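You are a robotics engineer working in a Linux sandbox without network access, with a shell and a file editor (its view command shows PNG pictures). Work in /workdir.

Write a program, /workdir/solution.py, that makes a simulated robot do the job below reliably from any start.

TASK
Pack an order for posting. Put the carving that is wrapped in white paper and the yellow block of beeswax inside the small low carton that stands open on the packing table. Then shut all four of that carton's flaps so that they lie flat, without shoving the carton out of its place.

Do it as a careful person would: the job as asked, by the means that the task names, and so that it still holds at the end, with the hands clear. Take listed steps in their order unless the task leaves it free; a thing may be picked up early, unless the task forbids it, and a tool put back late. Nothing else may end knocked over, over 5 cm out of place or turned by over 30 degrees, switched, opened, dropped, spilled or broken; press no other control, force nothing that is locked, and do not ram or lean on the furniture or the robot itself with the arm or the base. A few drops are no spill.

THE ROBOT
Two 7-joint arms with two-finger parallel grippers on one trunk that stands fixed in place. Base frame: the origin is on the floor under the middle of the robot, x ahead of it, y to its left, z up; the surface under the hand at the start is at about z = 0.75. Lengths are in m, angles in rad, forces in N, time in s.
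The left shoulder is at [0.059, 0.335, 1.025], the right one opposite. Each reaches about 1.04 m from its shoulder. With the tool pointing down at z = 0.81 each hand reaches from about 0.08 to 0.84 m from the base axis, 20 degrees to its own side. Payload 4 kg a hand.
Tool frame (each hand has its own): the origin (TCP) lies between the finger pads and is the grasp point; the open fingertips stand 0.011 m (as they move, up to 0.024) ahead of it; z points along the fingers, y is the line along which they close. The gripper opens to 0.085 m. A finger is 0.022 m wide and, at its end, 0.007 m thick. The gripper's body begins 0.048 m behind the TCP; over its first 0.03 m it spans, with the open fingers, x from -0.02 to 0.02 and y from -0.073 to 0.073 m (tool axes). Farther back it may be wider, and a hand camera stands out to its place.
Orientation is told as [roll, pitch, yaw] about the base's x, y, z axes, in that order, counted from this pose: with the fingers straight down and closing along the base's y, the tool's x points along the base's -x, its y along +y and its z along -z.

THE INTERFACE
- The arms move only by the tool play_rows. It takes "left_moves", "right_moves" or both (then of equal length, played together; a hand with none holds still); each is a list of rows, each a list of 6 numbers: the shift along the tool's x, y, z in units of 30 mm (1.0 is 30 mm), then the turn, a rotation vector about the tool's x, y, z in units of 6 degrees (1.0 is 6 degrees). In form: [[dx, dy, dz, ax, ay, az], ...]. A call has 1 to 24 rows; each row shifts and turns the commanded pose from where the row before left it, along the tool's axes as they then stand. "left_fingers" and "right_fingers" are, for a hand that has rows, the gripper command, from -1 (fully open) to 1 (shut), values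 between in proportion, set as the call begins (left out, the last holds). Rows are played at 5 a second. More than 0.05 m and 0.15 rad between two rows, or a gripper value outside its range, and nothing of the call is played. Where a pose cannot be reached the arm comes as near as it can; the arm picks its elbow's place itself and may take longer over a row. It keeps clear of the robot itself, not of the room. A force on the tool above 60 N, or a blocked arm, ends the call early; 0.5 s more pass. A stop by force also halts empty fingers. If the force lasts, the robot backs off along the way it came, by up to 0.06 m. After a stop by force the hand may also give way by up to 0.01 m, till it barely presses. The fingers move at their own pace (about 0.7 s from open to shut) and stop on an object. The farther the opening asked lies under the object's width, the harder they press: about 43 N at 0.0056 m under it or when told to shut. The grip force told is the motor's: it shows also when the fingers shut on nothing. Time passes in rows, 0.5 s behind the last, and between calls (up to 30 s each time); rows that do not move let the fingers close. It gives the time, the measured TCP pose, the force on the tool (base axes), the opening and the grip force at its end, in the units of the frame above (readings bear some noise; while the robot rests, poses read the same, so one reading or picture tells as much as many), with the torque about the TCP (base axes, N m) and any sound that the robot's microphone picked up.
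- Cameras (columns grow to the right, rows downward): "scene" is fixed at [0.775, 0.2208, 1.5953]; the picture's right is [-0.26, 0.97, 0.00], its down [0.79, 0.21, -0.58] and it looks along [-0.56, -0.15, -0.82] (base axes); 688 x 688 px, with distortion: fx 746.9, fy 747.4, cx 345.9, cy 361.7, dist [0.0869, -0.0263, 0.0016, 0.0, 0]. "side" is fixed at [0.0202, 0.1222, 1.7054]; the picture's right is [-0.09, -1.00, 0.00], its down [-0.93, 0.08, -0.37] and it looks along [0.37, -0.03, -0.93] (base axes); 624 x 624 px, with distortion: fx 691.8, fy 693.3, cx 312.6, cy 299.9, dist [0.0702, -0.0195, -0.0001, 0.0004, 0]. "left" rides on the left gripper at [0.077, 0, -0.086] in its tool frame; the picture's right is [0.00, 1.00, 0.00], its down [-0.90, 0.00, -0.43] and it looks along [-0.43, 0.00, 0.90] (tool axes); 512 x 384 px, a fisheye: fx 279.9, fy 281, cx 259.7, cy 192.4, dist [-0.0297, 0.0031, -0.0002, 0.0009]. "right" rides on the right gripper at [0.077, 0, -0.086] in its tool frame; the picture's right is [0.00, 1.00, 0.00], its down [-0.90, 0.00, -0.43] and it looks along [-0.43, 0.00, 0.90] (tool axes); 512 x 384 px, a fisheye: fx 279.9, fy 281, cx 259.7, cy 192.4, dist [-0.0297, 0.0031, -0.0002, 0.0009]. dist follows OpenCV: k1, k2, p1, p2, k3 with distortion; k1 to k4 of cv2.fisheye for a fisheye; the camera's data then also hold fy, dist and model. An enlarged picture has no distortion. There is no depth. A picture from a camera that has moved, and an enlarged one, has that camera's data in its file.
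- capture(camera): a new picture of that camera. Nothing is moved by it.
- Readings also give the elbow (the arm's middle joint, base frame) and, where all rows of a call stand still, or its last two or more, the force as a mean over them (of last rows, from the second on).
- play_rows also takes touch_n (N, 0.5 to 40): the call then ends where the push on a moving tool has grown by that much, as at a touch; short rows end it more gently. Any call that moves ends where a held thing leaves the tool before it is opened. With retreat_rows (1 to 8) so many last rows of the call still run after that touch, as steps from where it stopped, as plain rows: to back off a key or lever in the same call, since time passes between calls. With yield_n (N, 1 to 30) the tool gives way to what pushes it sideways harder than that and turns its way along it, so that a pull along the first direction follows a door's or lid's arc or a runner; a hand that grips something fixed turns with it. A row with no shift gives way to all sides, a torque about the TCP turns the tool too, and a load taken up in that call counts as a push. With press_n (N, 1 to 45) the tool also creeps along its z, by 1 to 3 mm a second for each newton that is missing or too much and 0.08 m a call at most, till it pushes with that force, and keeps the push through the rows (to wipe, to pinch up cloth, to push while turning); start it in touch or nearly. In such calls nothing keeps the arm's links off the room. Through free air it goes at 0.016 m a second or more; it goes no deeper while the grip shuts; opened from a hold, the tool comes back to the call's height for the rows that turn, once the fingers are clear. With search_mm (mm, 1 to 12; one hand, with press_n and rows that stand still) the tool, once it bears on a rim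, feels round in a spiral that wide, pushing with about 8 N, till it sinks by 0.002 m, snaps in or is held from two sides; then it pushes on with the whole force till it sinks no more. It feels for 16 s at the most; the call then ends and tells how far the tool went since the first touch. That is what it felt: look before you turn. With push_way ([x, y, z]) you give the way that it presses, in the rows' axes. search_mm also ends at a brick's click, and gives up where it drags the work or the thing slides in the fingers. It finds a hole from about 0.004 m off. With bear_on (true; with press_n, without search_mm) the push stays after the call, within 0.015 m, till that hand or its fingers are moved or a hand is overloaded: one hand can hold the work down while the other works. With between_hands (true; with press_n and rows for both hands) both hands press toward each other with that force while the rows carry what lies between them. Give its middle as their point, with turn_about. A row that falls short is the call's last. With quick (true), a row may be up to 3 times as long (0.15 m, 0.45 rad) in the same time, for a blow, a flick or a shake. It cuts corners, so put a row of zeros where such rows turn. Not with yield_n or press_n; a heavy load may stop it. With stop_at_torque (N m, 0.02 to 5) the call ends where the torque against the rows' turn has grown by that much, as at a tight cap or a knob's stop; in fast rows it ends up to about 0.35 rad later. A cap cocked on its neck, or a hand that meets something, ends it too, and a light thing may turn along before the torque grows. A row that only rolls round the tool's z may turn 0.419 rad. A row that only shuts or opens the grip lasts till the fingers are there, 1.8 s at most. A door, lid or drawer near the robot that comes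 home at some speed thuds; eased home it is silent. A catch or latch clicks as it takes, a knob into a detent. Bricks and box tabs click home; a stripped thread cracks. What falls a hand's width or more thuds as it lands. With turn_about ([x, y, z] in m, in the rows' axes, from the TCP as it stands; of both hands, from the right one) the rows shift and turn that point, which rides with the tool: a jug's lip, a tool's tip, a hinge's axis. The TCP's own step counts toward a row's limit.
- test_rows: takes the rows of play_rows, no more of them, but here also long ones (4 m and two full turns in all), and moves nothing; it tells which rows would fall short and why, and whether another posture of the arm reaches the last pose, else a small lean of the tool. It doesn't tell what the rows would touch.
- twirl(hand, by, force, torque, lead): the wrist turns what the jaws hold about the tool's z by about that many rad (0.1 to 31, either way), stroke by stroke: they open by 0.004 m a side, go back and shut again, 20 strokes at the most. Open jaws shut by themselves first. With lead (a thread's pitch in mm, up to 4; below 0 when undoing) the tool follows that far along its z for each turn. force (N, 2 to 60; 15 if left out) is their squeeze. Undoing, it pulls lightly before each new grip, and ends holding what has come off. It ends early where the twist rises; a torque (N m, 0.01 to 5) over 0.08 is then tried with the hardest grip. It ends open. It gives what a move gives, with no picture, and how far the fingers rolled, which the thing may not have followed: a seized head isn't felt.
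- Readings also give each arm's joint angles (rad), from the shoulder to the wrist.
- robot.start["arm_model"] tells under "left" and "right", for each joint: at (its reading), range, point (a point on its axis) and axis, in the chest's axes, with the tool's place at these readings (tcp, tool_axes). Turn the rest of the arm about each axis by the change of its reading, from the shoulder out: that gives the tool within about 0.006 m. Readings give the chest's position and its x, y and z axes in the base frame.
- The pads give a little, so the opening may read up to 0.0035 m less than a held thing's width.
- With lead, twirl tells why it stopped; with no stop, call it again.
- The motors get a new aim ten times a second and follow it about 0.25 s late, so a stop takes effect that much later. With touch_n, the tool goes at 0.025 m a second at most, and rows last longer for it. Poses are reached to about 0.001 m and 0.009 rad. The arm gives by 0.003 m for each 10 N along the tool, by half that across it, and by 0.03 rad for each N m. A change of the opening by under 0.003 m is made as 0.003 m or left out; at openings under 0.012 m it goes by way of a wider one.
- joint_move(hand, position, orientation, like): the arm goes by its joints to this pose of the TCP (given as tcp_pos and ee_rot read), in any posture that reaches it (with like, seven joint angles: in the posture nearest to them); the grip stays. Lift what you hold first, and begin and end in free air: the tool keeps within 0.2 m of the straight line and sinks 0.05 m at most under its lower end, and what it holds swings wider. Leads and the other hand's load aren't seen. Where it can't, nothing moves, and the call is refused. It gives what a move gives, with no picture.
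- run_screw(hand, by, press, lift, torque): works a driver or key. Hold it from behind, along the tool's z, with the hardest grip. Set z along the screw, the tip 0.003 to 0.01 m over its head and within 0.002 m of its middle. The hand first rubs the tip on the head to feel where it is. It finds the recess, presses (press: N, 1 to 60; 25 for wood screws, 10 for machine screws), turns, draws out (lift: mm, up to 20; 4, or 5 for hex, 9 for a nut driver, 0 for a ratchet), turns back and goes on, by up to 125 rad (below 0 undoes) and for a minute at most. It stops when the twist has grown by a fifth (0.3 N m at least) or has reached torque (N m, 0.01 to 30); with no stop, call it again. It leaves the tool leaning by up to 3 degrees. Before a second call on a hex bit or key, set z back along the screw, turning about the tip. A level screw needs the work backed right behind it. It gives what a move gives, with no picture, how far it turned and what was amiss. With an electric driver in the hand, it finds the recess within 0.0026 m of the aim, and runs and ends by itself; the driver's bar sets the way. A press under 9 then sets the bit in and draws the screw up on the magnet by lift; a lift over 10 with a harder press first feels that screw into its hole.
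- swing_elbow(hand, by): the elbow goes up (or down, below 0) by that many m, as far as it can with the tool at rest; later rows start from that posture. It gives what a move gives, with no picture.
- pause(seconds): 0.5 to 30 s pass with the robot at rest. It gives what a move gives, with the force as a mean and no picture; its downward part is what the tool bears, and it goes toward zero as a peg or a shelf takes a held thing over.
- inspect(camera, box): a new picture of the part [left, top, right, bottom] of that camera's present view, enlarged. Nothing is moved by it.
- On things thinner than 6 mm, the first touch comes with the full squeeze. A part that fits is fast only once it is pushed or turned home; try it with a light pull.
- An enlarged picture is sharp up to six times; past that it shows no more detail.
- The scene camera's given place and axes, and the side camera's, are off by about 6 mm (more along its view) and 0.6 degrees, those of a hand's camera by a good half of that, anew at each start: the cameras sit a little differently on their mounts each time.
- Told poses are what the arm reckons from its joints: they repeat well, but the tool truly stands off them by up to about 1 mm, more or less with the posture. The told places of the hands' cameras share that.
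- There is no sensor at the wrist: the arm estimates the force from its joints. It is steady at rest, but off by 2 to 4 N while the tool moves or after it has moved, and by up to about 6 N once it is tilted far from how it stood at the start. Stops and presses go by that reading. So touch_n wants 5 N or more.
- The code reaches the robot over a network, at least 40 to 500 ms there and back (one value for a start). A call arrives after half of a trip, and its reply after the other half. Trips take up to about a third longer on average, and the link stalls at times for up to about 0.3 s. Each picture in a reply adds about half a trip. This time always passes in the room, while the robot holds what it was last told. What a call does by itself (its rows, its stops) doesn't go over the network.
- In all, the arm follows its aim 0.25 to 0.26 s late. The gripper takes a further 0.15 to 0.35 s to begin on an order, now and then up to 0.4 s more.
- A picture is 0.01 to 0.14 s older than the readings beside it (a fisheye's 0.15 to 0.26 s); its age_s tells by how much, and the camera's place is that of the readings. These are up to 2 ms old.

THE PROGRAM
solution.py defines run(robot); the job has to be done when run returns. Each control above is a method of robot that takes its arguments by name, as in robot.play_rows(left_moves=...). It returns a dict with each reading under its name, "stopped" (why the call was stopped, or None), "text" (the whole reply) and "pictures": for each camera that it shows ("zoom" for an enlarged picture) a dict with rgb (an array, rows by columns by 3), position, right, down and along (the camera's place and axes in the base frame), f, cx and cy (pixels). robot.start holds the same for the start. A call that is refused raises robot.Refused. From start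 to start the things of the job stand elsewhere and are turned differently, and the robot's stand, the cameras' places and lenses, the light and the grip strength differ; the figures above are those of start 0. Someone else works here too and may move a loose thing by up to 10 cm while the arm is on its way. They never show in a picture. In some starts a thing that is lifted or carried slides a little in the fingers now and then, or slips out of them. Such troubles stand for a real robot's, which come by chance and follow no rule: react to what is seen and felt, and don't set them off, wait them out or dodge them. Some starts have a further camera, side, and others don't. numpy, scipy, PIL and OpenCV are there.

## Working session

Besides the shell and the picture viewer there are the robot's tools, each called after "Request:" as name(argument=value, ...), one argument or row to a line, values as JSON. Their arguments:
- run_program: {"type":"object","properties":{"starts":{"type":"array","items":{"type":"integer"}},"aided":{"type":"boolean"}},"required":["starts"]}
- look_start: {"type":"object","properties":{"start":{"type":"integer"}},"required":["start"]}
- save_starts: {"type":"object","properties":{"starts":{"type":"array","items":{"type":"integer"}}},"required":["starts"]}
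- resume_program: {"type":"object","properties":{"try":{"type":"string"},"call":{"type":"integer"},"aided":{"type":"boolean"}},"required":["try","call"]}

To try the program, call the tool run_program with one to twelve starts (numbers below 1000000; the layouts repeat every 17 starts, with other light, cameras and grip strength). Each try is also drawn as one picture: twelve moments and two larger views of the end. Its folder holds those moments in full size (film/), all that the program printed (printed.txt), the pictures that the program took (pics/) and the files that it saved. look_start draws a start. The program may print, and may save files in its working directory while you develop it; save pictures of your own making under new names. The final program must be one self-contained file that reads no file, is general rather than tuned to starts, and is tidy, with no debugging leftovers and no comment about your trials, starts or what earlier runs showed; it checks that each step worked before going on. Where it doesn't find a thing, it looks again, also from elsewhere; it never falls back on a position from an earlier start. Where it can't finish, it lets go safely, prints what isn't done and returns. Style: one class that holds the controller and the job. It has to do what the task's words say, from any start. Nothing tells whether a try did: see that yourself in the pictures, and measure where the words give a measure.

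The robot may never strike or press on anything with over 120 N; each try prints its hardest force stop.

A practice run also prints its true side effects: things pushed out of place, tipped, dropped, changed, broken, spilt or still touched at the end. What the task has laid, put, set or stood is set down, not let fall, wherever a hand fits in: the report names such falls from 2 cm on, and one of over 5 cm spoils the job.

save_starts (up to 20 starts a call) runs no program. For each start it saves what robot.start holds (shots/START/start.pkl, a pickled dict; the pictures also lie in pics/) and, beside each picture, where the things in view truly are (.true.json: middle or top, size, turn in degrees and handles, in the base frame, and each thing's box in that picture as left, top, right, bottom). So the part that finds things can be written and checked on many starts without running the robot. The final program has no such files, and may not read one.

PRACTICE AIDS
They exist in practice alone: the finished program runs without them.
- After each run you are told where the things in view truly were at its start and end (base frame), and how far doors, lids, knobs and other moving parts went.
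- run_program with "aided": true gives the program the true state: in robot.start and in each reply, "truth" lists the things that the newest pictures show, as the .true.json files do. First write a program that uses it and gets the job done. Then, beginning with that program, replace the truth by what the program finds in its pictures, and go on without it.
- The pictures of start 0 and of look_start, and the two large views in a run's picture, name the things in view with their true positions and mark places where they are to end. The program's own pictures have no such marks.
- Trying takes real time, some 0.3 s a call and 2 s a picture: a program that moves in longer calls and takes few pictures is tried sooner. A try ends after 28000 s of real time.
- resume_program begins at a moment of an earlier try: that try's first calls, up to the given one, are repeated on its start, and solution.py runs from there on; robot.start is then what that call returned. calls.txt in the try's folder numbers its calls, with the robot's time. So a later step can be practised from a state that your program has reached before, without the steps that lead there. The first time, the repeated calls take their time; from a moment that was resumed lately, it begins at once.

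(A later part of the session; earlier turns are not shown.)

View /workdir/dev/t.png

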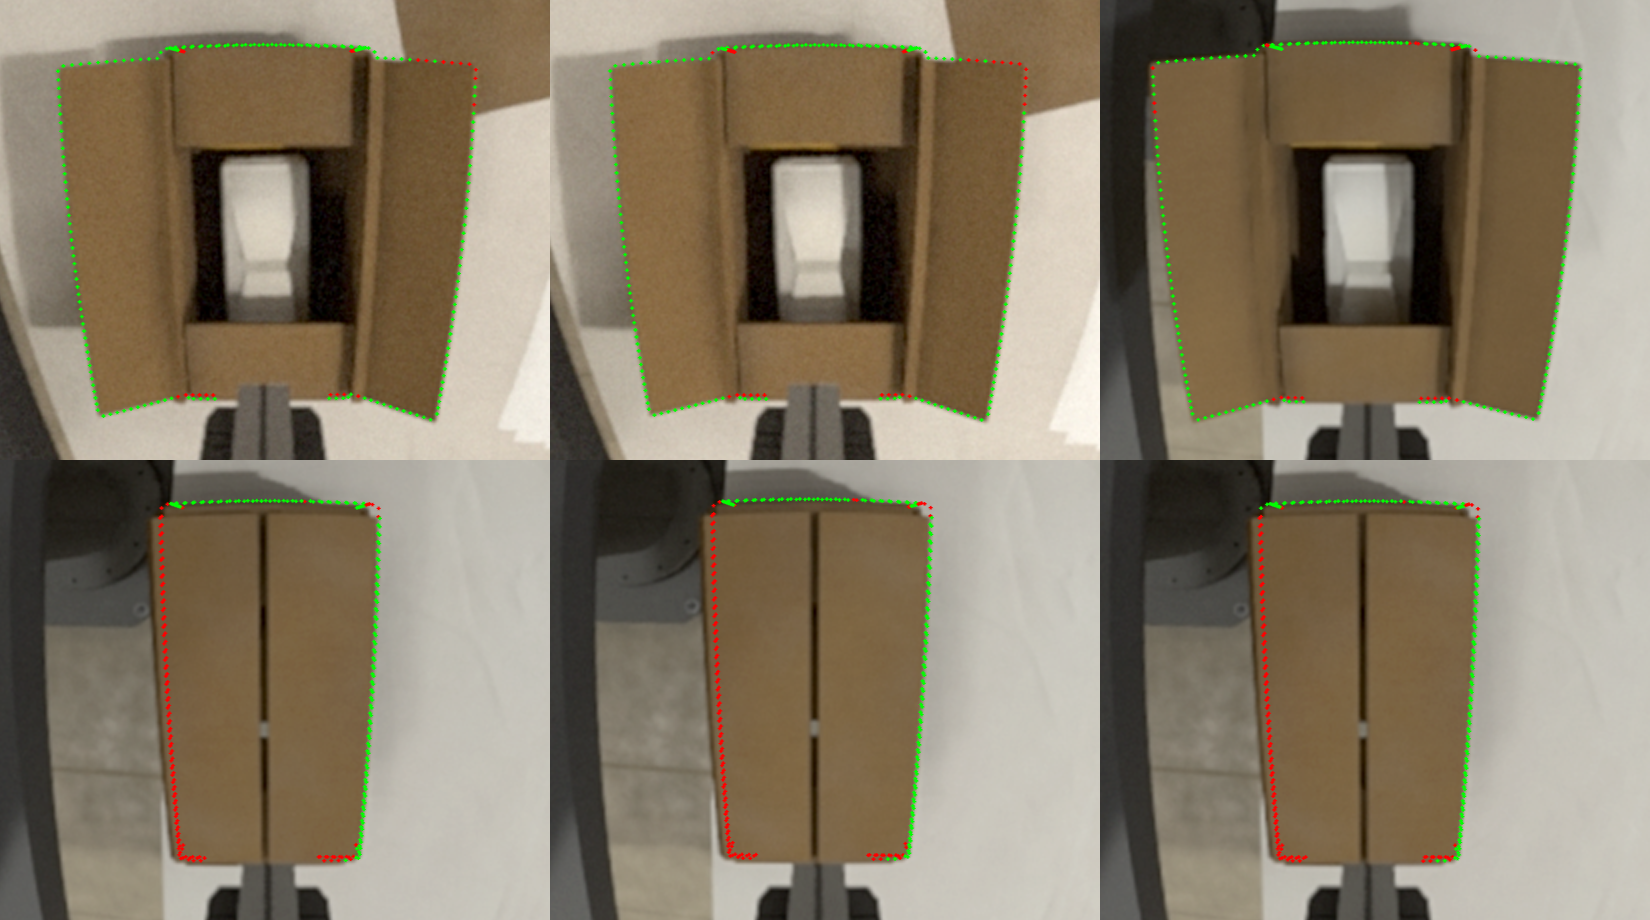

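```bash
cd /workdir; cat dev/core.py
```

```text
"""Packs the beeswax and the wrapped carving into the low carton, then folds its four flaps shut.

The wax goes in crosswise and is slid to one end; the carving (the parcel) goes in lengthwise beside it.
Things are found by their outlines: a coarse search over the table, then a fit of box models to the edges.
"""
import cv2
import numpy as np

UP = np.array([0.0, 0.0, 1.0])
TABLE = 0.75

# A thing's state is [x, y, z of its underside, yaw, pitch]; the carton's goes on with its four flap angles.
SIZE = {'wax': np.array([0.0795, 0.05, 0.026]), 'parcel': np.array([0.1175, 0.0475, 0.031]),
        'carton': np.array([0.19, 0.10, 0.066])}
ROUNDING = {'wax': 0.003, 'parcel': 0.003, 'carton': 0.0}
CARD = 0.004
FLOOR = TABLE + 0.003
INNER_END = 0.092
FLAP_LENGTH = 0.048
FLAP_OPEN = np.radians(110)
# For each flap, the short ones first: the way it faces, its hinge's offset and height, and half its width.
FLAPS = [(0.0, 0.095, 0.068, 0.045), (np.pi, 0.095, 0.068, 0.045),
         (-np.pi / 2, 0.05, 0.073, 0.09), (np.pi / 2, 0.05, 0.073, 0.09)]

# The rectangle that each thing shows from above: half length, half width, height, and a clear step of its cue.
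TOP_VIEW = {'wax': (0.04, 0.025, 0.02, 0.15), 'parcel': (0.058, 0.0235, 0.029, 0.08),
            'carton': (0.111, 0.066, 0.115, 0.3)}
FAINT_STEP = {'wax': 0.08, 'parcel': 0.04, 'carton': 0.08}
CELL = 0.004
GOOD_FIT = 0.6
MOUNT_SPREAD = np.array([0.003] * 3 + [0.005] * 3)

SIDE = {'left': 1, 'right': -1}
HANGING = np.diag([-1.0, 1.0, -1.0])
ELBOW_UP = [-0.55, 0.25, 0.0, 1.45, 0.0, 1.45, 0.0]
WRIST = 0.31
FULL_OPENING = 0.085
SHUT_TIP = 0.024
CARRY = 0.935
# How far the fingertips reach down a thing's sides, and the lowest TCP at which the knuckles clear the carton.
GRIP_DEPTH = {'wax': 0.021, 'parcel': 0.017}
LOWEST = {'wax': 0.783, 'parcel': 0.803}


# ---- geometry

def wrap(angle, period=2 * np.pi):
    return (angle + period / 2) % period - period / 2


def unit(angle):
    return np.array([np.cos(angle), np.sin(angle), 0.0])


def flat(point):
    return np.array([point[0], point[1], 0.0])


def turn(vector):
    return cv2.Rodrigues(np.array(vector, float))[0]


def tool_axes(yaw, lean):
    return turn(lean) @ turn(yaw * UP) @ HANGING


def from_shoulder(hand, point):
    return point[:3] - np.array([0.06, 0.33 * SIDE[hand], 1.025])


def bearing(hand, point):
    return np.arctan2(*from_shoulder(hand, point)[1::-1])


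def least_lean(hand, point, back=0.0):
    """The smallest tilt that lets the wrist reach, with the TCP `back` behind the point on the tool's axis."""
    wrist = from_shoulder(hand, point + (WRIST + back) * UP)
    distance = np.hypot(*wrist[:2])
    # Nearer in, the elbow would fold up fully, or the upper arm would swing back past the upright.
    nearest = np.sqrt(max(0.255 ** 2 - wrist[2] ** 2, 0.335 ** 2 - (wrist[2] - 0.42) ** 2))
    excess = distance - np.clip(distance, nearest, np.sqrt(0.715 ** 2 - wrist[2] ** 2))
    return np.cross(flat(wrist) / distance, UP) * np.arcsin(np.clip(excess / (WRIST + back), -0.6, 0.6))


def thing_boxes(kind, state):
    """A thing as a list of boxes: (middle, axes as columns, half sizes)."""
    half = SIZE[kind] / 2
    if kind != 'carton':
        return [(state[:3] + half[2] * UP, turn(state[3] * UP) @ turn([0, state[4], 0]), half - ROUNDING[kind])]
    boxes = [(state[:3], turn(state[3] * UP), np.r_[half[:2] - CARD, CARD / 2])]
    for number, (facing, offset, height, width) in enumerate(FLAPS):
        wall = turn((state[3] + facing) * UP)
        flap = wall @ turn([0, state[5 + number] - np.pi, 0])
        hinge = state[:3] + offset * wall[:, 0] + height * UP
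        wall_half = np.array([CARD, 2 * half[1 - number // 2], height - CARD / 2]) / 2
        boxes += [(state[:3] + wall @ [offset - CARD / 2, 0, wall_half[2]], wall, wall_half),
                  (hinge + flap[:, 0] * FLAP_LENGTH / 2, flap, np.array([FLAP_LENGTH / 2, width, CARD / 2]))]
    return boxes


def gripper_boxes(tcp, axes, opening):
    """The hand as boxes: its body and, on each side, the fingertip and the knuckle."""
    tip = np.interp(opening, [0, 0.05, 0.07, FULL_OPENING], [SHUT_TIP, 0.021, 0.016, 0.011])
    spans = [((-0.035, 0.035), (-0.04, 0.04), (-0.14, -0.048))]
    for side in (-1, 1):
        spans += [((-0.013, 0.013), side * (opening / 2 + np.array([-0.002, 0.012])), (tip - 0.04, tip + 0.002)),
                  ((-0.021, 0.021), side * (opening / 2 + np.array([-0.004, 0.036])), (-0.1, tip - 0.035))]
    return [(tcp + axes @ np.mean(span, axis=1), axes, np.ptp(span, axis=1) / 2) for span in spans]


def box_points(boxes, numbers, places):
    middles, axes, _ = map(np.array, zip(*boxes))
    return middles[numbers] + np.einsum('nij,nj->ni', axes[numbers], places)


def clearance(tcp, yaw, boxes):
    """The gap that fingers, knuckles and camera keep from the boxes while the open hand comes down to tcp."""
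    lattice = np.stack(np.meshgrid(*[np.linspace(-1, 1, 13)] * 3), -1).reshape(-1, 3)
    points = np.concatenate([middle + lattice * half @ axes.T for middle, axes, half in boxes])
    x, y, z = ((points - tcp) @ tool_axes(yaw, np.zeros(3))).T
    parts = [(0.0, 0.012, 0.048, 0.02), (0.0, 0.021, 0.073, -0.02), (0.025, 0.075, 0.03, -0.06)]
    return min(np.max([abs(x - middle) - thick, abs(y) - wide, z - low], axis=0).min()
               for middle, thick, wide, low in parts)


def hidden(eye, points, boxes, depth=1.0):
    """Which sight lines from the eye meet a box before they have gone `depth` times as far as their points."""
    hit = np.zeros(points.shape[:-1], bool)
    for middle, axes, half in boxes:
        origin, way = (eye - middle) @ axes, (points - eye) @ axes + 1e-12
        a, b = (-half - origin) / way, (half - origin) / way
        hit |= np.maximum(np.minimum(a, b).max(-1), 0) < np.minimum(np.maximum(a, b).min(-1), depth)
    return hit


# ---- vision

def make_view(picture, mount, blockers):
    """A picture balanced on the white table. For each thing it marks the pixels of that thing's colour and
    holds a cue that is higher on the thing than around it."""
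    rgb = cv2.GaussianBlur(picture['rgb'].astype(np.float32), (0, 0), 0.8)
    pixels = rgb[::4, ::4].reshape(-1, 3)
    pale = pixels.min(1)
    rgb /= np.maximum(np.median(pixels[pale >= np.percentile(pale, 80)], axis=0), 1)
    red, green, blue = cv2.split(rgb)
    brown, yellow = (red - blue) / (red + blue + 0.08), (green - blue) / (green + blue + 0.08)
    colours = {'wax': yellow > 0.35, 'parcel': (brown < 0.15) & (blue > 0.25), 'carton': brown > 0.15}
    colours = {kind: cv2.dilate(mask.astype(np.float32), np.ones((3, 3))) for kind, mask in colours.items()}
    cues = {'wax': np.clip(yellow, 0.1, 0.42), 'parcel': np.log(blue + 0.1), 'carton': np.clip(brown, 0, 0.5)}
    axes = np.array([picture['right'], picture['down'], picture['along']]).T
    return dict(picture, rgb=rgb, colours=colours, cues=cues, axes=axes, eye=np.array(picture['position']),
                mount=mount, blockers=blockers)


def project(view, points):
    """The pixels of points. The view's mount is its camera's small shift and turn from the told pose."""
    local = ((points - view['eye']) @ view['axes'] - view['mount'][:3]) @ turn(view['mount'][3:])
    xy = local[..., :2] / np.maximum(local[..., 2:], 1e-3)
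    r = np.maximum(np.linalg.norm(xy, axis=-1, keepdims=True), 1e-9)
    k = view.get('dist', np.zeros(5))
    if view.get('model') == 'fisheye':
        ray = np.arctan(r)
        xy = xy / r * ray * np.polyval([k[3], k[2], k[1], k[0], 1], ray ** 2)
    else:
        r2, skew = np.minimum(r, 1) ** 2, np.array([k[3], k[2]])
        xy = xy * (np.polyval([k[4], k[1], k[0], 1], r2) + 2 * np.clip(xy, -1, 1) @ skew[:, None]) + r2 * skew
    return xy * [view['f'], view.get('fy', view['f'])] + [view['cx'], view['cy']]


def sample(image, pixels):
    return cv2.remap(image, pixels.astype(np.float32), None, cv2.INTER_LINEAR, borderMode=cv2.BORDER_REPLICATE)


def in_sight(view, points, pixels):
    inside = np.all((pixels > 4) & (pixels < np.array(view['rgb'].shape[1::-1]) - 5), axis=-1)
    return inside & ~hidden(view['eye'], points, view['blockers'])


def outline(view, kind, boxes):
    """Points on the rims that the boxes show in a view: for each its box, its place in that box, the way out."""
    found = []
    for number, (middle, axes, half) in enumerate(boxes):
        eye = (view['eye'] - middle) @ axes
        for along in np.flatnonzero(half > CARD):
            across = [(along + 1) % 3, (along + 2) % 3]
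            for signs in ((1, 1), (1, -1), (-1, 1), (-1, -1)):
                if np.sum(signs * eye[across] > half[across]) == 1:
                    places = np.zeros((int(half[along] / 0.002), 3))
                    places[:, along] = np.linspace(0.002 - half[along], half[along] - 0.002, len(places))
                    places[:, across] = signs * half[across]
                    out = np.cross(places[0] - eye, np.eye(3)[along])
                    out *= np.sign(out @ places[0]) / np.linalg.norm(out)
                    found.append((np.full(len(places), number), places + ROUNDING[kind] * out,
                                  np.tile(axes @ out, (len(places), 1))))
    return map(np.concatenate, zip(*found))


def find_edges(view, kind, state, span):
    """Looks for the picture's edge up to `span` pixels to either side of each visible point of the outline."""
    boxes = thing_boxes(kind, state)
    numbers, places, outs = outline(view, kind, boxes)
    points = box_points(boxes, numbers, places)
    beyond = points + outs * 3 * np.linalg.norm(points - view['eye'], axis=1, keepdims=True) / view['f']
    pixels = project(view, points)
    keep = in_sight(view, points, pixels) & ~hidden(view['eye'], beyond, boxes, np.inf)
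    if not keep.any():
        return None
    pixels, normals = pixels[keep], (project(view, beyond) - pixels)[keep]
    normals /= np.linalg.norm(normals, axis=1, keepdims=True)
    offsets = np.arange(-span - 2, span + 2.1, 0.5)
    lines = pixels[:, None] + offsets[:, None] * normals[:, None]
    colour, cue = sample(view['rgb'], lines), sample(view['cues'][kind], lines)
    drop = (cue[:, :-8] - cue[:, 8:]) / FAINT_STEP[kind] * sample(view['colours'][kind], lines)[:, :-8]
    sharp = np.linalg.norm(colour[:, 3:-5] - colour[:, 5:-3], axis=2) * np.clip(drop, 0, 1)
    offsets = offsets[4:-4]
    best = np.argmax(sharp * np.exp(-0.5 * (offsets / span) ** 2), axis=1)
    weights = sharp ** 2 * (abs(offsets - offsets[best, None]) < 1.6) + 1e-12
    gaps = weights @ offsets / weights.sum(1)
    return dict(view=view, numbers=numbers[keep], places=places[keep], normals=normals, gaps=gaps,
                targets=pixels + gaps[:, None] * normals, trust=np.clip(drop[np.arange(len(best)), best] - 0.5, 0, 1))


def match(view, kind, state):
    """The share of the thing's visible outline that lies on an edge of the picture."""
    slack = max(2, 0.002 * view['f'] / np.linalg.norm(state[:3] - view['eye']))
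    edges = find_edges(view, kind, state, np.ceil(slack) + 2)
    return float(np.sum(edges['trust'] * (abs(edges['gaps']) < slack)) / max(len(edges['gaps']), 35)) if edges else 0.0


def fit(views, kind, state, spread, mount_spread=0.0, spans=(14, 9, 5, 3)):
    """Moves the state, and the views' common mount, till the outline lies on the edges; returns both.

    The spreads tell how far each number may be off; one with no spread stays as it is."""
    guess, scale = np.r_[state, views[0]['mount']], np.r_[spread, np.zeros(6) + mount_spread]
    free = np.diag(scale)[:, scale > 0]
    change = np.zeros(free.shape[1])

    def misses(values, found):
        boxes = thing_boxes(kind, values[:-6])
        pixels = [project(dict(e['view'], mount=values[-6:]), box_points(boxes, e['numbers'], e['places'])) for e in found]
        return np.concatenate([np.sum((p - e['targets']) * e['normals'], axis=1) for p, e in zip(pixels, found)])

    for span in spans:
        now = guess + free @ change
        found = list(filter(None, [find_edges(dict(view, mount=now[-6:]), kind, now[:-6], span) for view in views]))
        if not found:
            break
        trust, miss = np.concatenate([e['trust'] for e in found]), misses(now, found)
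        slopes = np.array([misses(now + 0.01 * way, found) - miss for way in free.T]).T / 0.01
        step = np.zeros(len(change))
        for width in (span, span / 2, span / 4, span / 4):
            weighted = slopes.T * 0.3 * trust / (1 + ((miss + slopes @ step) / width) ** 2) ** 2
            step = -np.linalg.solve(weighted @ slopes + np.eye(len(change)), weighted @ miss + change)
        change += step
    return np.split(guess + free @ change, [len(state)])


def refit(view, kind, state):
    """The state of a thing that lies about there, with the share of its outline that fits."""
    spread = np.r_[0.02, 0.02, 0, 0.2, 0, [0.15 * (angle > 1) for angle in state[5:]]]
    state, _ = fit([view], kind, state, spread)
    return match(view, kind, state), state


def read_flaps(view, state):
    """The carton's state with each flap at the angle that fits best, if that is clearly better than the old one."""
    for number in range(5, 9):
        trials = [np.r_[state[:number], angle, state[number + 1:]] for angle in np.radians([0, *range(50, 181, 5)])]
        best = max(trials, key=lambda trial: match(view, 'carton', trial))
        if match(view, 'carton', best) > match(view, 'carton', state) + 0.04:
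            state = best
    return state


def ground_slopes(views, kind, grid):
    """How the thing's cue falls and rises over the grid, as the views agree on it; each step counts up to 1."""
    height, contrast = TOP_VIEW[kind][2:]
    points, total, count = grid + height * UP, 0, 0
    for view in views:
        pixels = project(view, points)
        seen = in_sight(view, points, pixels)[..., None]
        slope = np.stack(np.gradient(cv2.GaussianBlur(sample(view['cues'][kind], pixels), (0, 0), 1)), -1)
        steep = np.linalg.norm(slope, axis=-1, keepdims=True) + 1e-9
        near = cv2.dilate(sample(view['colours'][kind], pixels), np.ones((3, 3)))[..., None]
        total, count = total + slope / steep * np.tanh(2.5 * steep / contrast) * near * seen, count + seen
    return total / np.maximum(count, max(1, len(views) / 2))


def table_grid(middle, extent):
    steps = [np.arange(m - e, m + e, CELL) for m, e in zip(middle, extent)]
    return np.stack(np.meshgrid(*steps, [TABLE], indexing='ij'), -1)[:, :, 0]


def search(views, kind, middle=(0.49, 0.0), extent=(0.35, 0.72)):
    """The places in a region that look most like the thing, as (share of the outline that fits, state), best first."""
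    grid, yaws = table_grid(middle, extent), np.radians(np.arange(0, 180, 10))
    slope = ground_slopes(views, kind, grid)
    steep = np.linalg.norm(slope, axis=-1) + 1e-9
    cells = np.ceil(np.hypot(*TOP_VIEW[kind][:2]) / CELL) + 1
    x, y = np.mgrid[-cells:cells + 1, -cells:cells + 1] * CELL
< truncated lines 302-522 >
..., np.r_[position + shift * unit(yaw) - drop * UP, yaw, 0]

    # ---- picking and placing

    def choose_grasp(self, kind):
        """The best way to grip a thing across its width, as (shift along it, yaw); None if the hand has no room."""
        state, options = self.where[kind], []
        others = [box for other in self.where if other != kind for box in thing_boxes(other, self.where[other])]
        for yaw in (state[3], state[3] + np.pi):
            for shift in np.array([0, -0.1, 0.1, -0.2, 0.2]) * SIZE[kind][0]:
                tcp = flat(state) - shift * unit(yaw) + self.grip_height(kind) * UP
                gap, twist = clearance(tcp, yaw, others), abs(self.twist(tcp, yaw))
                failures = sum(np.linalg.norm(tcp - place) < 0.03 and abs(wrap(yaw - old)) < 1 for place, old in self.blocked)
                if gap > 0.002 and twist < 2.9:
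                    options.append((10 * failures + 60 * abs(shift) + 0.1 * twist - 150 * min(gap, 0.015), shift, yaw))
        return min(options)[1:] if options else None

    def grip_height(self, kind):
        return self.where[kind][2] + SIZE[kind][2] - GRIP_DEPTH[kind] + 0.021

    def drag_clear(self, kind):
        """Slides a thing that lies too near the carton away from it, with the shut fingers on its top."""
        state, carton = self.where[kind], self.where['carton']
        frame = turn(carton[3] * UP)
        offset = flat(state - carton[:5]) @ frame
        away = frame @ (offset - np.clip(offset, -SIZE['carton'] / 2, SIZE['carton'] / 2))
        away /= np.linalg.norm(away)
        yaw = np.arctan2(-away[1], -away[0])
        yaw += np.pi * (abs(self.twist(state, yaw)) > 2.7)
        top = flat(state) + (TABLE + SIZE[kind][2] + SHUT_TIP) * UP
        self.grip(0)
        self.move([flat(top) + CARRY * UP], yaw)
        self.move([top], touch_n=8)
        self.move([self.aim[self.hand][0]], press_n=8)
        self.move([self.aim[self.hand][0] + 0.04 * away], step=0.005, press_n=8)
        self.rise()

    def pick(self, kind):
        """Grips a thing that has just been found and lifts it; tells whether it is held."""
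        grasp = self.choose_grasp(kind)
        if grasp is None:
            self.drag_clear(kind)
            return False
        (shift, yaw), old, width = grasp, self.where[kind], SIZE[kind][1]
        place = flat(old) - shift * unit(yaw)
        self.grip(width + 0.024)
        if not self.move([place + CARRY * UP], yaw):
            return False
        if self.move([place + 0.84 * UP], touch_n=10):
            if not self.recognise(kind, self.look(kind)):
                return False
            state = self.where[kind]
            if np.linalg.norm(state[:2] - old[:2]) > 0.012 or abs(wrap(state[3] - yaw, np.pi)) > 0.15:
                return False
            yaw += wrap(state[3] - yaw, np.pi)
            place = flat(state) - shift * unit(yaw)
            if self.move([place + 0.83 * UP, place + self.grip_height(kind) * UP], yaw, touch_n=10):
                self.grip(0)
                if abs(self.opening() - width) > 0.008:
                    self.grip(width + 0.024)
                    return False
                self.held = kind, shift, self.grip_height(kind) - state[2]
                self.rise()
                return self.holding()
        self.blocked.append((place + self.grip_height(kind) * UP, yaw))
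        return False

    def holding(self):
        """Whether the hand still holds its thing. One that has slipped out will be sought under the hand."""
        if self.held:
            kind, state = self.in_hand()
            if 'left the tool' in str(self.reading['stopped']) or self.opening() < SIZE[kind][1] - 0.008:
                self.where[kind] = np.r_[state[:2], TABLE, state[3:]]
                self.held = None
                self.grip(min(self.opening() + 0.01, SIZE[kind][1] + 0.007))
                self.rise()
        return bool(self.held)

    def set_down(self, ground, lowest):
        """Lowers the held thing onto the ground under it and lets go, unless it is stopped well above it."""
        kind, _, drop = self.held
        place, height = flat(self.aim[self.hand][0]), max(ground + drop + 0.001, lowest)
        for _ in range(2):
            self.move([place + height * UP], touch_n=10)
            if not self.holding():
                return
            if self.pose(self.hand)[0][2] < max(ground + drop + 0.015, lowest + 0.003):
                self.where[kind] = np.r_[self.in_hand()[1][:2], ground, self.aim[self.hand][1], 0]
                self.held = None
                self.grip(self.opening() + 0.007)
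                break
            self.move([place + (self.pose(self.hand)[0][2] + 0.008) * UP])
        self.rise()

    def set_aside(self, place):
        self.rise()
        self.move([flat(place) + CARRY * UP], self.easy_yaw(place, place[3]))
        if self.holding():
            self.set_down(TABLE, TABLE)

    def free_spot(self, kind):
        """A bare spot on the table that both hands reach."""
        grid = table_grid((0.44, 0.0), (0.14, 0.36))
        busy = np.linalg.norm(ground_slopes(self.overview, 'parcel', grid), axis=-1)
        cost = cv2.blur(busy, (35, 35))
        for other in set(self.where) - {kind}:
            distance = np.linalg.norm(flat(self.where[other])[:2] - grid[..., :2], axis=-1)
            cost += 20 * np.maximum(SIZE[other][0] / 2 + 0.13 - distance, 0)
        cost += 20 * np.maximum(abs(grid[..., 0] - 0.44) - 0.04, 0) + 20 * np.maximum(abs(grid[..., 1]) - 0.2, 0)
        return np.r_[grid[np.unravel_index(np.argmin(cost), cost.shape)], 0, 0]

    def wax_in_carton(self):
        """The way toward the wax's end of the carton, and along it the wax's middle and its inner face."""
        carton, wax = self.where['carton'], self.where['wax']
        along = unit(carton[3]) * np.copysign(1, flat(wax - carton[:5]) @ unit(carton[3]))
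        middle = flat(wax - carton[:5]) @ along
        return along, middle, middle - abs(along @ turn(wax[3] * UP)) @ SIZE['wax'] / 2

    def berth(self, kind):
        """Where a thing is to be set down in the carton: the place, its yaw and the height of the ground there."""
        carton = self.where['carton']
        if kind == 'wax':
            along = unit(carton[3]) * np.copysign(1, -from_shoulder(self.hand, carton) @ unit(carton[3]))
            return flat(carton) + 0.027 * along, carton[3] + np.pi / 2, FLOOR
        along, middle, face = self.wax_in_carton()
        if INNER_END + face > SIZE['parcel'][0] + 0.005:
            return flat(carton) + (face - INNER_END) / 2 * along, carton[3], FLOOR
        return flat(carton) + min(middle, 0.026) * along, carton[3], FLOOR + SIZE['wax'][2]

    def put_in(self, kind):
        """Carries the held thing over the carton, checks on both from there, and lowers it in."""
        for _ in range(3):
            place, yaw, _ = self.berth(kind)
            yaw = self.easy_yaw(place, yaw)
            arrived = self.move([place - self.held[1] * unit(yaw) + CARRY * UP], yaw)
            if not self.holding() or not arrived:
                return
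            view = self.look('carton')
            share, carton = refit(view, 'carton', self.where['carton'])
            if share > GOOD_FIT and np.linalg.norm(carton[:2] - self.where['carton'][:2]) < 0.008:
                break
            self.locate('carton')
            if not self.holding():
                return
        if min(self.where['carton'][5:]) < np.radians(95):
            return
        self.where['carton'][:4] = (self.where['carton'][:4] + carton[:4]) / 2
        self.measure_grip(dict(view, blockers=view['blockers'][:-1]))
        place, wanted, ground = self.berth(kind)
        self.move([place - self.held[1] * unit(yaw) + 0.915 * UP], yaw + wrap(wanted - yaw, np.pi))
        if self.holding():
            self.set_down(ground, LOWEST[kind])

    def measure_grip(self, view):
        """Sees whether the held thing has slid in the fingers."""
        kind, state = self.in_hand()
        state, _ = fit([view], kind, state, [0.006, 0.006, 0.006, 0.02, 0.05], spans=(24, 14, 9, 5, 3))
        if match(view, kind, state) > GOOD_FIT:
            position, yaw, _ = self.pose(self.hand)
            sag = abs(state[4]) * SIZE[kind][0] / 2
            self.held = kind, (state[:3] - position) @ unit(yaw), position[2] - state[2] + sag

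    def pack(self, kind):
        """Gets a thing into the carton. Where no hand reaches both, one lays it down for the other."""
        for _ in range(10):
            state, carton = self.where[kind], self.where['carton']
            inside = self.in_carton(kind)
            if not inside:
                self.use(min(SIDE, key=lambda hand: (not self.reaches(hand, state, 0.12), not self.reaches(hand, carton, 0.03),
                                                     np.linalg.norm(from_shoulder(hand, state)))))
            hand = self.hand
            direct = self.reaches(hand, carton, 0.03)
            if direct and not inside:
                self.measure_carton()
                self.spread_flaps()
                self.use(hand)
            self.locate(kind)
            if self.in_carton(kind):
                return
            if self.hand != hand or not self.reaches(hand, self.where[kind], 0.2) or not self.pick(kind):
                continue
            if direct:
                self.put_in(kind)
            if self.holding():
                self.set_aside(self.where[kind] if direct else self.free_spot(kind))
            if self.held:
                break
        raise RuntimeError(f'the {kind} could not be got into the carton')

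    def make_room(self):
        """Slides the wax to its end of the carton with the shut fingers. If it lies askew, it stays to be stacked on."""
        for _ in range(2):
            along, _, face = self.wax_in_carton()
            carton = self.where['carton']
            if face > 0.033 or abs(wrap(self.where['wax'][3] - carton[3], np.pi)) < 1.1:
                return
            start, low = flat(carton) + (face - 0.017) * along, (FLOOR + 0.016 + SHUT_TIP) * UP
            self.grip(0)
            self.move([start + CARRY * UP], self.easy_yaw(start, carton[3] + np.pi / 2))
            self.move([start + 0.86 * UP])
            if self.move([start + low], touch_n=10):
                self.move([flat(carton) + 0.029 * along + low], step=0.005)
                self.move([flat(carton) + 0.02 * along + low])
                self.where['wax'][:2] += (0.038 - face) * along[:2]
            self.rise()
            self.locate('wax')

    # ---- flaps

    def by_flap(self, number, out, up):
        """The TCP at which the near side of the shut fingers' tip is so far outside of a flap's hinge and above it."""
        carton, (facing, offset, height, _) = self.where['carton'], FLAPS[number]
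        finger = 0.011 if number < 2 else 0.007
        return carton[:3] + (offset + out + finger) * unit(carton[3] + facing) + (height + up + SHUT_TIP) * UP

    def spread_flaps(self):
        """Pushes back any flap that leans over the opening."""
        carton = self.where['carton']
        for number in np.flatnonzero(carton[5:] < np.radians(95)):
            self.grip(0)
            self.move([self.by_flap(number, -0.06, 0.09)], self.easy_yaw(carton, carton[3]))
            if self.move([self.by_flap(number, -0.06, 0.015)], touch_n=10):
                self.move([self.by_flap(number, -0.025, 0.025), self.by_flap(number, -0.01, 0.03)], step=0.008)
            self.rise()
            carton[5 + number] = FLAP_OPEN

    def fold(self, number):
        """Swings a flap over with the shut fingers and presses it down; tells whether it was felt to lie flat."""
        carton = self.where['carton']
        start = np.clip(np.degrees(carton[5 + number]) + 20, 130 if number < 2 else 160, 180)
        rising, falling = np.radians(np.arange(start, 89, -10)), np.radians(np.arange(80, 9, -10))
        arc = [(0.002 - 0.049 * np.cos(a), 0.049 * np.sin(a) - 0.014) for a in rising]
        arc += [(0.002 * np.sin(a) - 0.036 * np.cos(a), 0.036 * np.sin(a) + 0.002 * np.cos(a)) for a in falling]
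        out, up = arc[0][0] + 0.008, arc[0][1] - 0.004
        self.rise()
        self.move([self.by_flap(number, out, 0.09)], self.easy_yaw(carton, carton[3]))
        self.move([self.by_flap(number, out, up)], touch_n=10)
        if self.pose(self.hand)[0][2] > self.by_flap(number, out, up + 0.008)[2]:
            return False
        self.move([self.by_flap(number, *point) for point in arc], step=0.012)
        self.move([self.by_flap(number, -0.036, -0.005)], step=0.004, touch_n=8)
        height = self.pose(self.hand)[0][2] - self.by_flap(number, -0.036, 0)[2]
        carton[5 + number] = 0
        return -0.003 < height < 0.006

    def shut_flaps(self):
        """Folds the short flaps, then the long ones, and looks after each pair whether they are down."""
        if not self.reaches(self.hand, self.where['carton'], 0):
            self.use(self.nearest_hand(self.where['carton']))
        self.grip(0)
        self.measure_carton()
        for pair in ((0, 1), (2, 3)):
            up = pair
            for _ in range(3):
                unsure = [number for number in up if not self.fold(number)]
                carton = self.where['carton']
                self.hover(carton, None, 1.0)
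                view = self.look('carton')
                share, state = refit(view, 'carton', read_flaps(view, carton))
                if share > GOOD_FIT:
                    self.where['carton'] = state
                up = [number for number in pair if number in unsure or self.where['carton'][5 + number] > 0.3]
                if not up:
                    break
            else:
                if pair == (2, 3) or max(self.where['carton'][5:7]) > 0.3:
                    raise RuntimeError('a flap does not lie flat')

    # ---- the job

    def do_job(self):
        self.overview = [self.view_of(camera, picture) for camera, picture in self.robot.start['pictures'].items()]
        for hand in SIDE:
            self.hand = hand
            self.park(by_joints=True)
        self.overview += [self.capture(hand) for hand in SIDE]
        self.hand = None
        for kind in SIZE:
            self.where[kind] = search(self.overview, kind)[0][1]
        self.pack('wax')
        self.make_room()
        self.to_do.pop(0)
        self.pack('parcel')
        self.to_do.pop(0)
        self.shut_flaps()
        self.to_do.pop(0)

    def run(self):
        try:
            self.do_job()
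        except (RuntimeError, self.robot.Refused) as trouble:
            print(f'Stopped: {trouble}. Not done: {"; ".join(self.to_do)}.')
            if self.holding():
                self.set_aside(self.where[self.held[0]])
        else:
            print('The beeswax and the carving are in the carton, and its four flaps are shut.')
        self.park()


def run(robot):
    Packer(robot).run()
```

```bash
cd /workdir; cat dev/wrap.py; echo ------; cat dev/data.py; echo ------; cat dev/ev.py; ls runs | tail -20
```

```text
import pickle, time, traceback
exec(open('/workdir/dev/core.py').read())
NAMES={'wax':'beeswax block','parcel':'carving wrapped in paper','carton':'flat table carton'}
_out=open('notes.txt','w'); LOG=[]; TRUTH={}
np.set_printoptions(precision=1,suppress=True,linewidth=170)
def note(*a): _out.write(' '.join(map(str,a))+'\n'); _out.flush()
def tstate(kind):
    t=TRUTH.get(NAMES[kind])
    if not t: return None
    s=[t['centre'][0],t['centre'][1],t['foot_top_z'][0],np.radians(t['yaw']),np.radians(t['tilt'])]
    if kind=='carton': s+=list(np.radians([TRUTH.get('flat table carton %s flap'%k,{'now':110})['now'] for k in('second short','first short','front long','back long')]))
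    return np.array(s)
def err(kind,s):
    t=tstate(kind)
    if t is None: return str(np.round(s,3).tolist())
    return f'err {(s-t)[:3]*1000} {np.degrees(wrap(s[3]-t[3],np.pi)):.1f} tilt {np.degrees(t[4]):.0f}'+(f' flaps {np.degrees(s[5:]).round()} true {np.degrees(t[5:])}' if kind=='carton' else '')
class Proxy:
    def __init__(s,r): s.r=r; s.start=r.start; s.Refused=r.Refused; s.n=0; s.t=0; s.see(r.start)
    def see(s,o):
        for t in o.get('truth') or []:
            if 'top' not in t: TRUTH[t['name']]=t
        s.t=o.get('t',s.t)
    def __getattr__(s,n):
        def f(**k):
            o=getattr(s.r,n)(**k); s.n+=1; s.see(o); return o
        return f
class Dev(Packer):
    depth=0
    def say(s,*a): note('%3d %5.1f'%(s.robot.n,s.robot.t),' '*s.depth,*a)
    def view_of(s,camera,picture):
        v=Packer.view_of(s,camera,picture)
        LOG.append(dict(tag=s.stack[-1] if s.stack else 'start',cam=camera,pic=picture,truth=dict(TRUTH),read={k:x for k,x in s.reading.items() if k not in('pictures','truth','text','arm_model')},mount=v['mount'],where={k:x.copy() for k,x in s.where.items()},held=s.held))
        v['n']=len(LOG)-1; return v
    def move(s,points,*a,**k):
        ok=Packer.move(s,points,*a,**k)
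        if not ok: s.say('MOVE short',np.round(points[-1],3).tolist(),(s.pose(s.hand)[0]-points[-1])*1000,str(s.reading['stopped'])[:40],s.reading[s.hand+'_force'],'' if s.reading['stopped'] else (s.reading[s.hand+'_joint angles'],[l for l in s.reading['text'].split('\n') if not l.startswith(('t:','left_','right_','chest','left joints','right joints'))]))
        return ok
    stack=[]
def traced(name,extra=None):
    def f(s,*a,**k):
        s.stack.append(name+''.join('_'+x for x in a if isinstance(x,str))); s.depth+=1
        try: r=getattr(Packer,name)(s,*a,**k)
        finally: s.depth-=1; s.stack.pop()
        s.say(name,[x for x in a if isinstance(x,(str,int))],s.hand,'->',r,extra(s,*a) if extra else ''); return r
    setattr(Dev,name,f)
traced('recognise',lambda s,k,v:f"#{v['n']} share {match(v,k,s.where[k]):.2f} {err(k,s.where[k])}")
traced('measure_carton',lambda s:f"{err('carton',s.where['carton'])} mount {s.mounts.get(s.hand,np.zeros(6))*1000}")
traced('measure_grip',lambda s,v:f"#{v['n']} held {np.array(s.held[1:])*1000} {err(*s.in_hand())} carton {match(v,'carton',s.where['carton']):.2f} {err('carton',s.where['carton'])}")
traced('pick',lambda s,k:f"{s.held} w {s.opening()} q {s.reading[s.hand+'_joint angles']}")
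traced('fold',lambda s,n:f"h {(s.pose(s.hand)[0]-s.by_flap(n,-0.036,0))[2]*1000:.1f}")
traced('make_room',lambda s:np.array(s.wax_in_carton()[1:])*1000)
traced('shut_flaps',lambda s:err('carton',s.where['carton']))
for n in('choose_grasp','put_in','set_down','set_aside','drag_clear','free_spot'): traced(n)
def run(robot):
    d=Dev(Proxy(robot))
    try: JOB(d)
    except Exception: print(traceback.format_exc()[-700:])
    finally: pickle.dump(LOG,open('log.pkl','wb'))
def JOB(d): d.run()
------
import pickle,json,glob,sys
exec(open('/workdir/dev/core.py').read())
np.set_printoptions(precision=2,suppress=True,linewidth=170)
NAMES={'wax':'beeswax block','parcel':'carving wrapped in paper','carton':'flat table carton'}
def tstate(T,kind):
    t=T[NAMES[kind]]
    s=[t['centre'][0],t['centre'][1],t['foot_top_z'][0],np.radians(t['yaw']),0]
    if kind=='carton': s+=list(np.radians([T.get('flat table carton %s flap'%k,{'now':110})['now'] for k in('second short','first short','front long','back long')]))
    return np.array(s)
class _R: pass
def mkview(e,kind=None):
    r=_R(); r.start=e['read']; p=Packer(r); p.mounts={e['cam']:e.get('mount',np.zeros(6))}; p.hand=e['cam']; p.held=e.get('held'); p.where=e.get('where',{})
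    v=p.view_of(e['cam'],e['pic']); v['raw']=e['pic']['rgb']; v['p']=p
    if kind: p.capture=lambda c:v; p.look(kind)
    return v
def load(run): return pickle.load(open(f'/workdir/runs/{run}/log.pkl','rb'))
def draw(view,kind,state,scale=2,im=None,gamma=0.7,label=''):
    if im is None: im=cv2.resize(((view['raw'][:,:,::-1]/255.)**gamma*255).astype(np.uint8),None,fx=scale,fy=scale,interpolation=cv2.INTER_CUBIC)
    e=find_edges(view,kind,state,4)
    if e is not None:
        for t,n,g,w in zip(e['targets'],e['normals'],e['gaps'],e['trust']):
            q=(t-n*g+0.5)*scale-0.5
            cv2.circle(im,(int(q[0]*16),int(q[1]*16)),20,(0,255,0) if w>0.5 and abs(g)<2 else (0,0,255),-1,cv2.LINE_AA,4)
    cv2.putText(im,f'{label} {match(view,kind,state):.2f}',(5,18),0,0.6,(255,0,0),2)
    return im
def tile(ims,n,out='/workdir/dev/t.png'):
    h=max(i.shape[0] for i in ims); w=max(i.shape[1] for i in ims)
    ims=[np.pad(i,((0,h-i.shape[0]),(0,w-i.shape[1]),(0,0))) for i in ims]
    while len(ims)%n: ims.append(np.zeros_like(ims[0]))
    cv2.imwrite(out,np.vstack([np.hstack(ims[k:k+n]) for k in range(0,len(ims),n)]))
------
import sys; sys.path.insert(0,'/workdir/dev')
from data import *
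import re
# evaluate refit on logged close views
for run in sys.argv[2:]:
    L=load(run)
    for n,e in enumerate(L):
        m=re.search(sys.argv[1],e['tag'])
        if not m or e['cam'] not in SIDE: continue
        tag=e['tag']; k='wax' if 'wax' in tag or tag=='make_room' else 'parcel' if 'parcel' in tag else 'carton'
        if tag.startswith('put_in'): k='carton'
        v=mkview(e,k); T=tstate(e['truth'],k)
        sh,s=refit(v,k,e['where'][k])
        print(run[4:],n,tag,'z%.2f'%e['read'][e['cam']+'_tcp_pos'][2],'%.2f'%sh,((s-T)[:2]*1000).round(1),np.degrees(wrap(s[3]-T[3],np.pi)).round(1),np.degrees(s[5:]).round() if k=='carton' else '')
002_start0
003_start0
004_start0
005_start1
006_start1
006_start2
006_start3
006_start4
006_start5
006_start6
007_start1
007_start12
007_start13
007_start15
008_start15
008_start8
```

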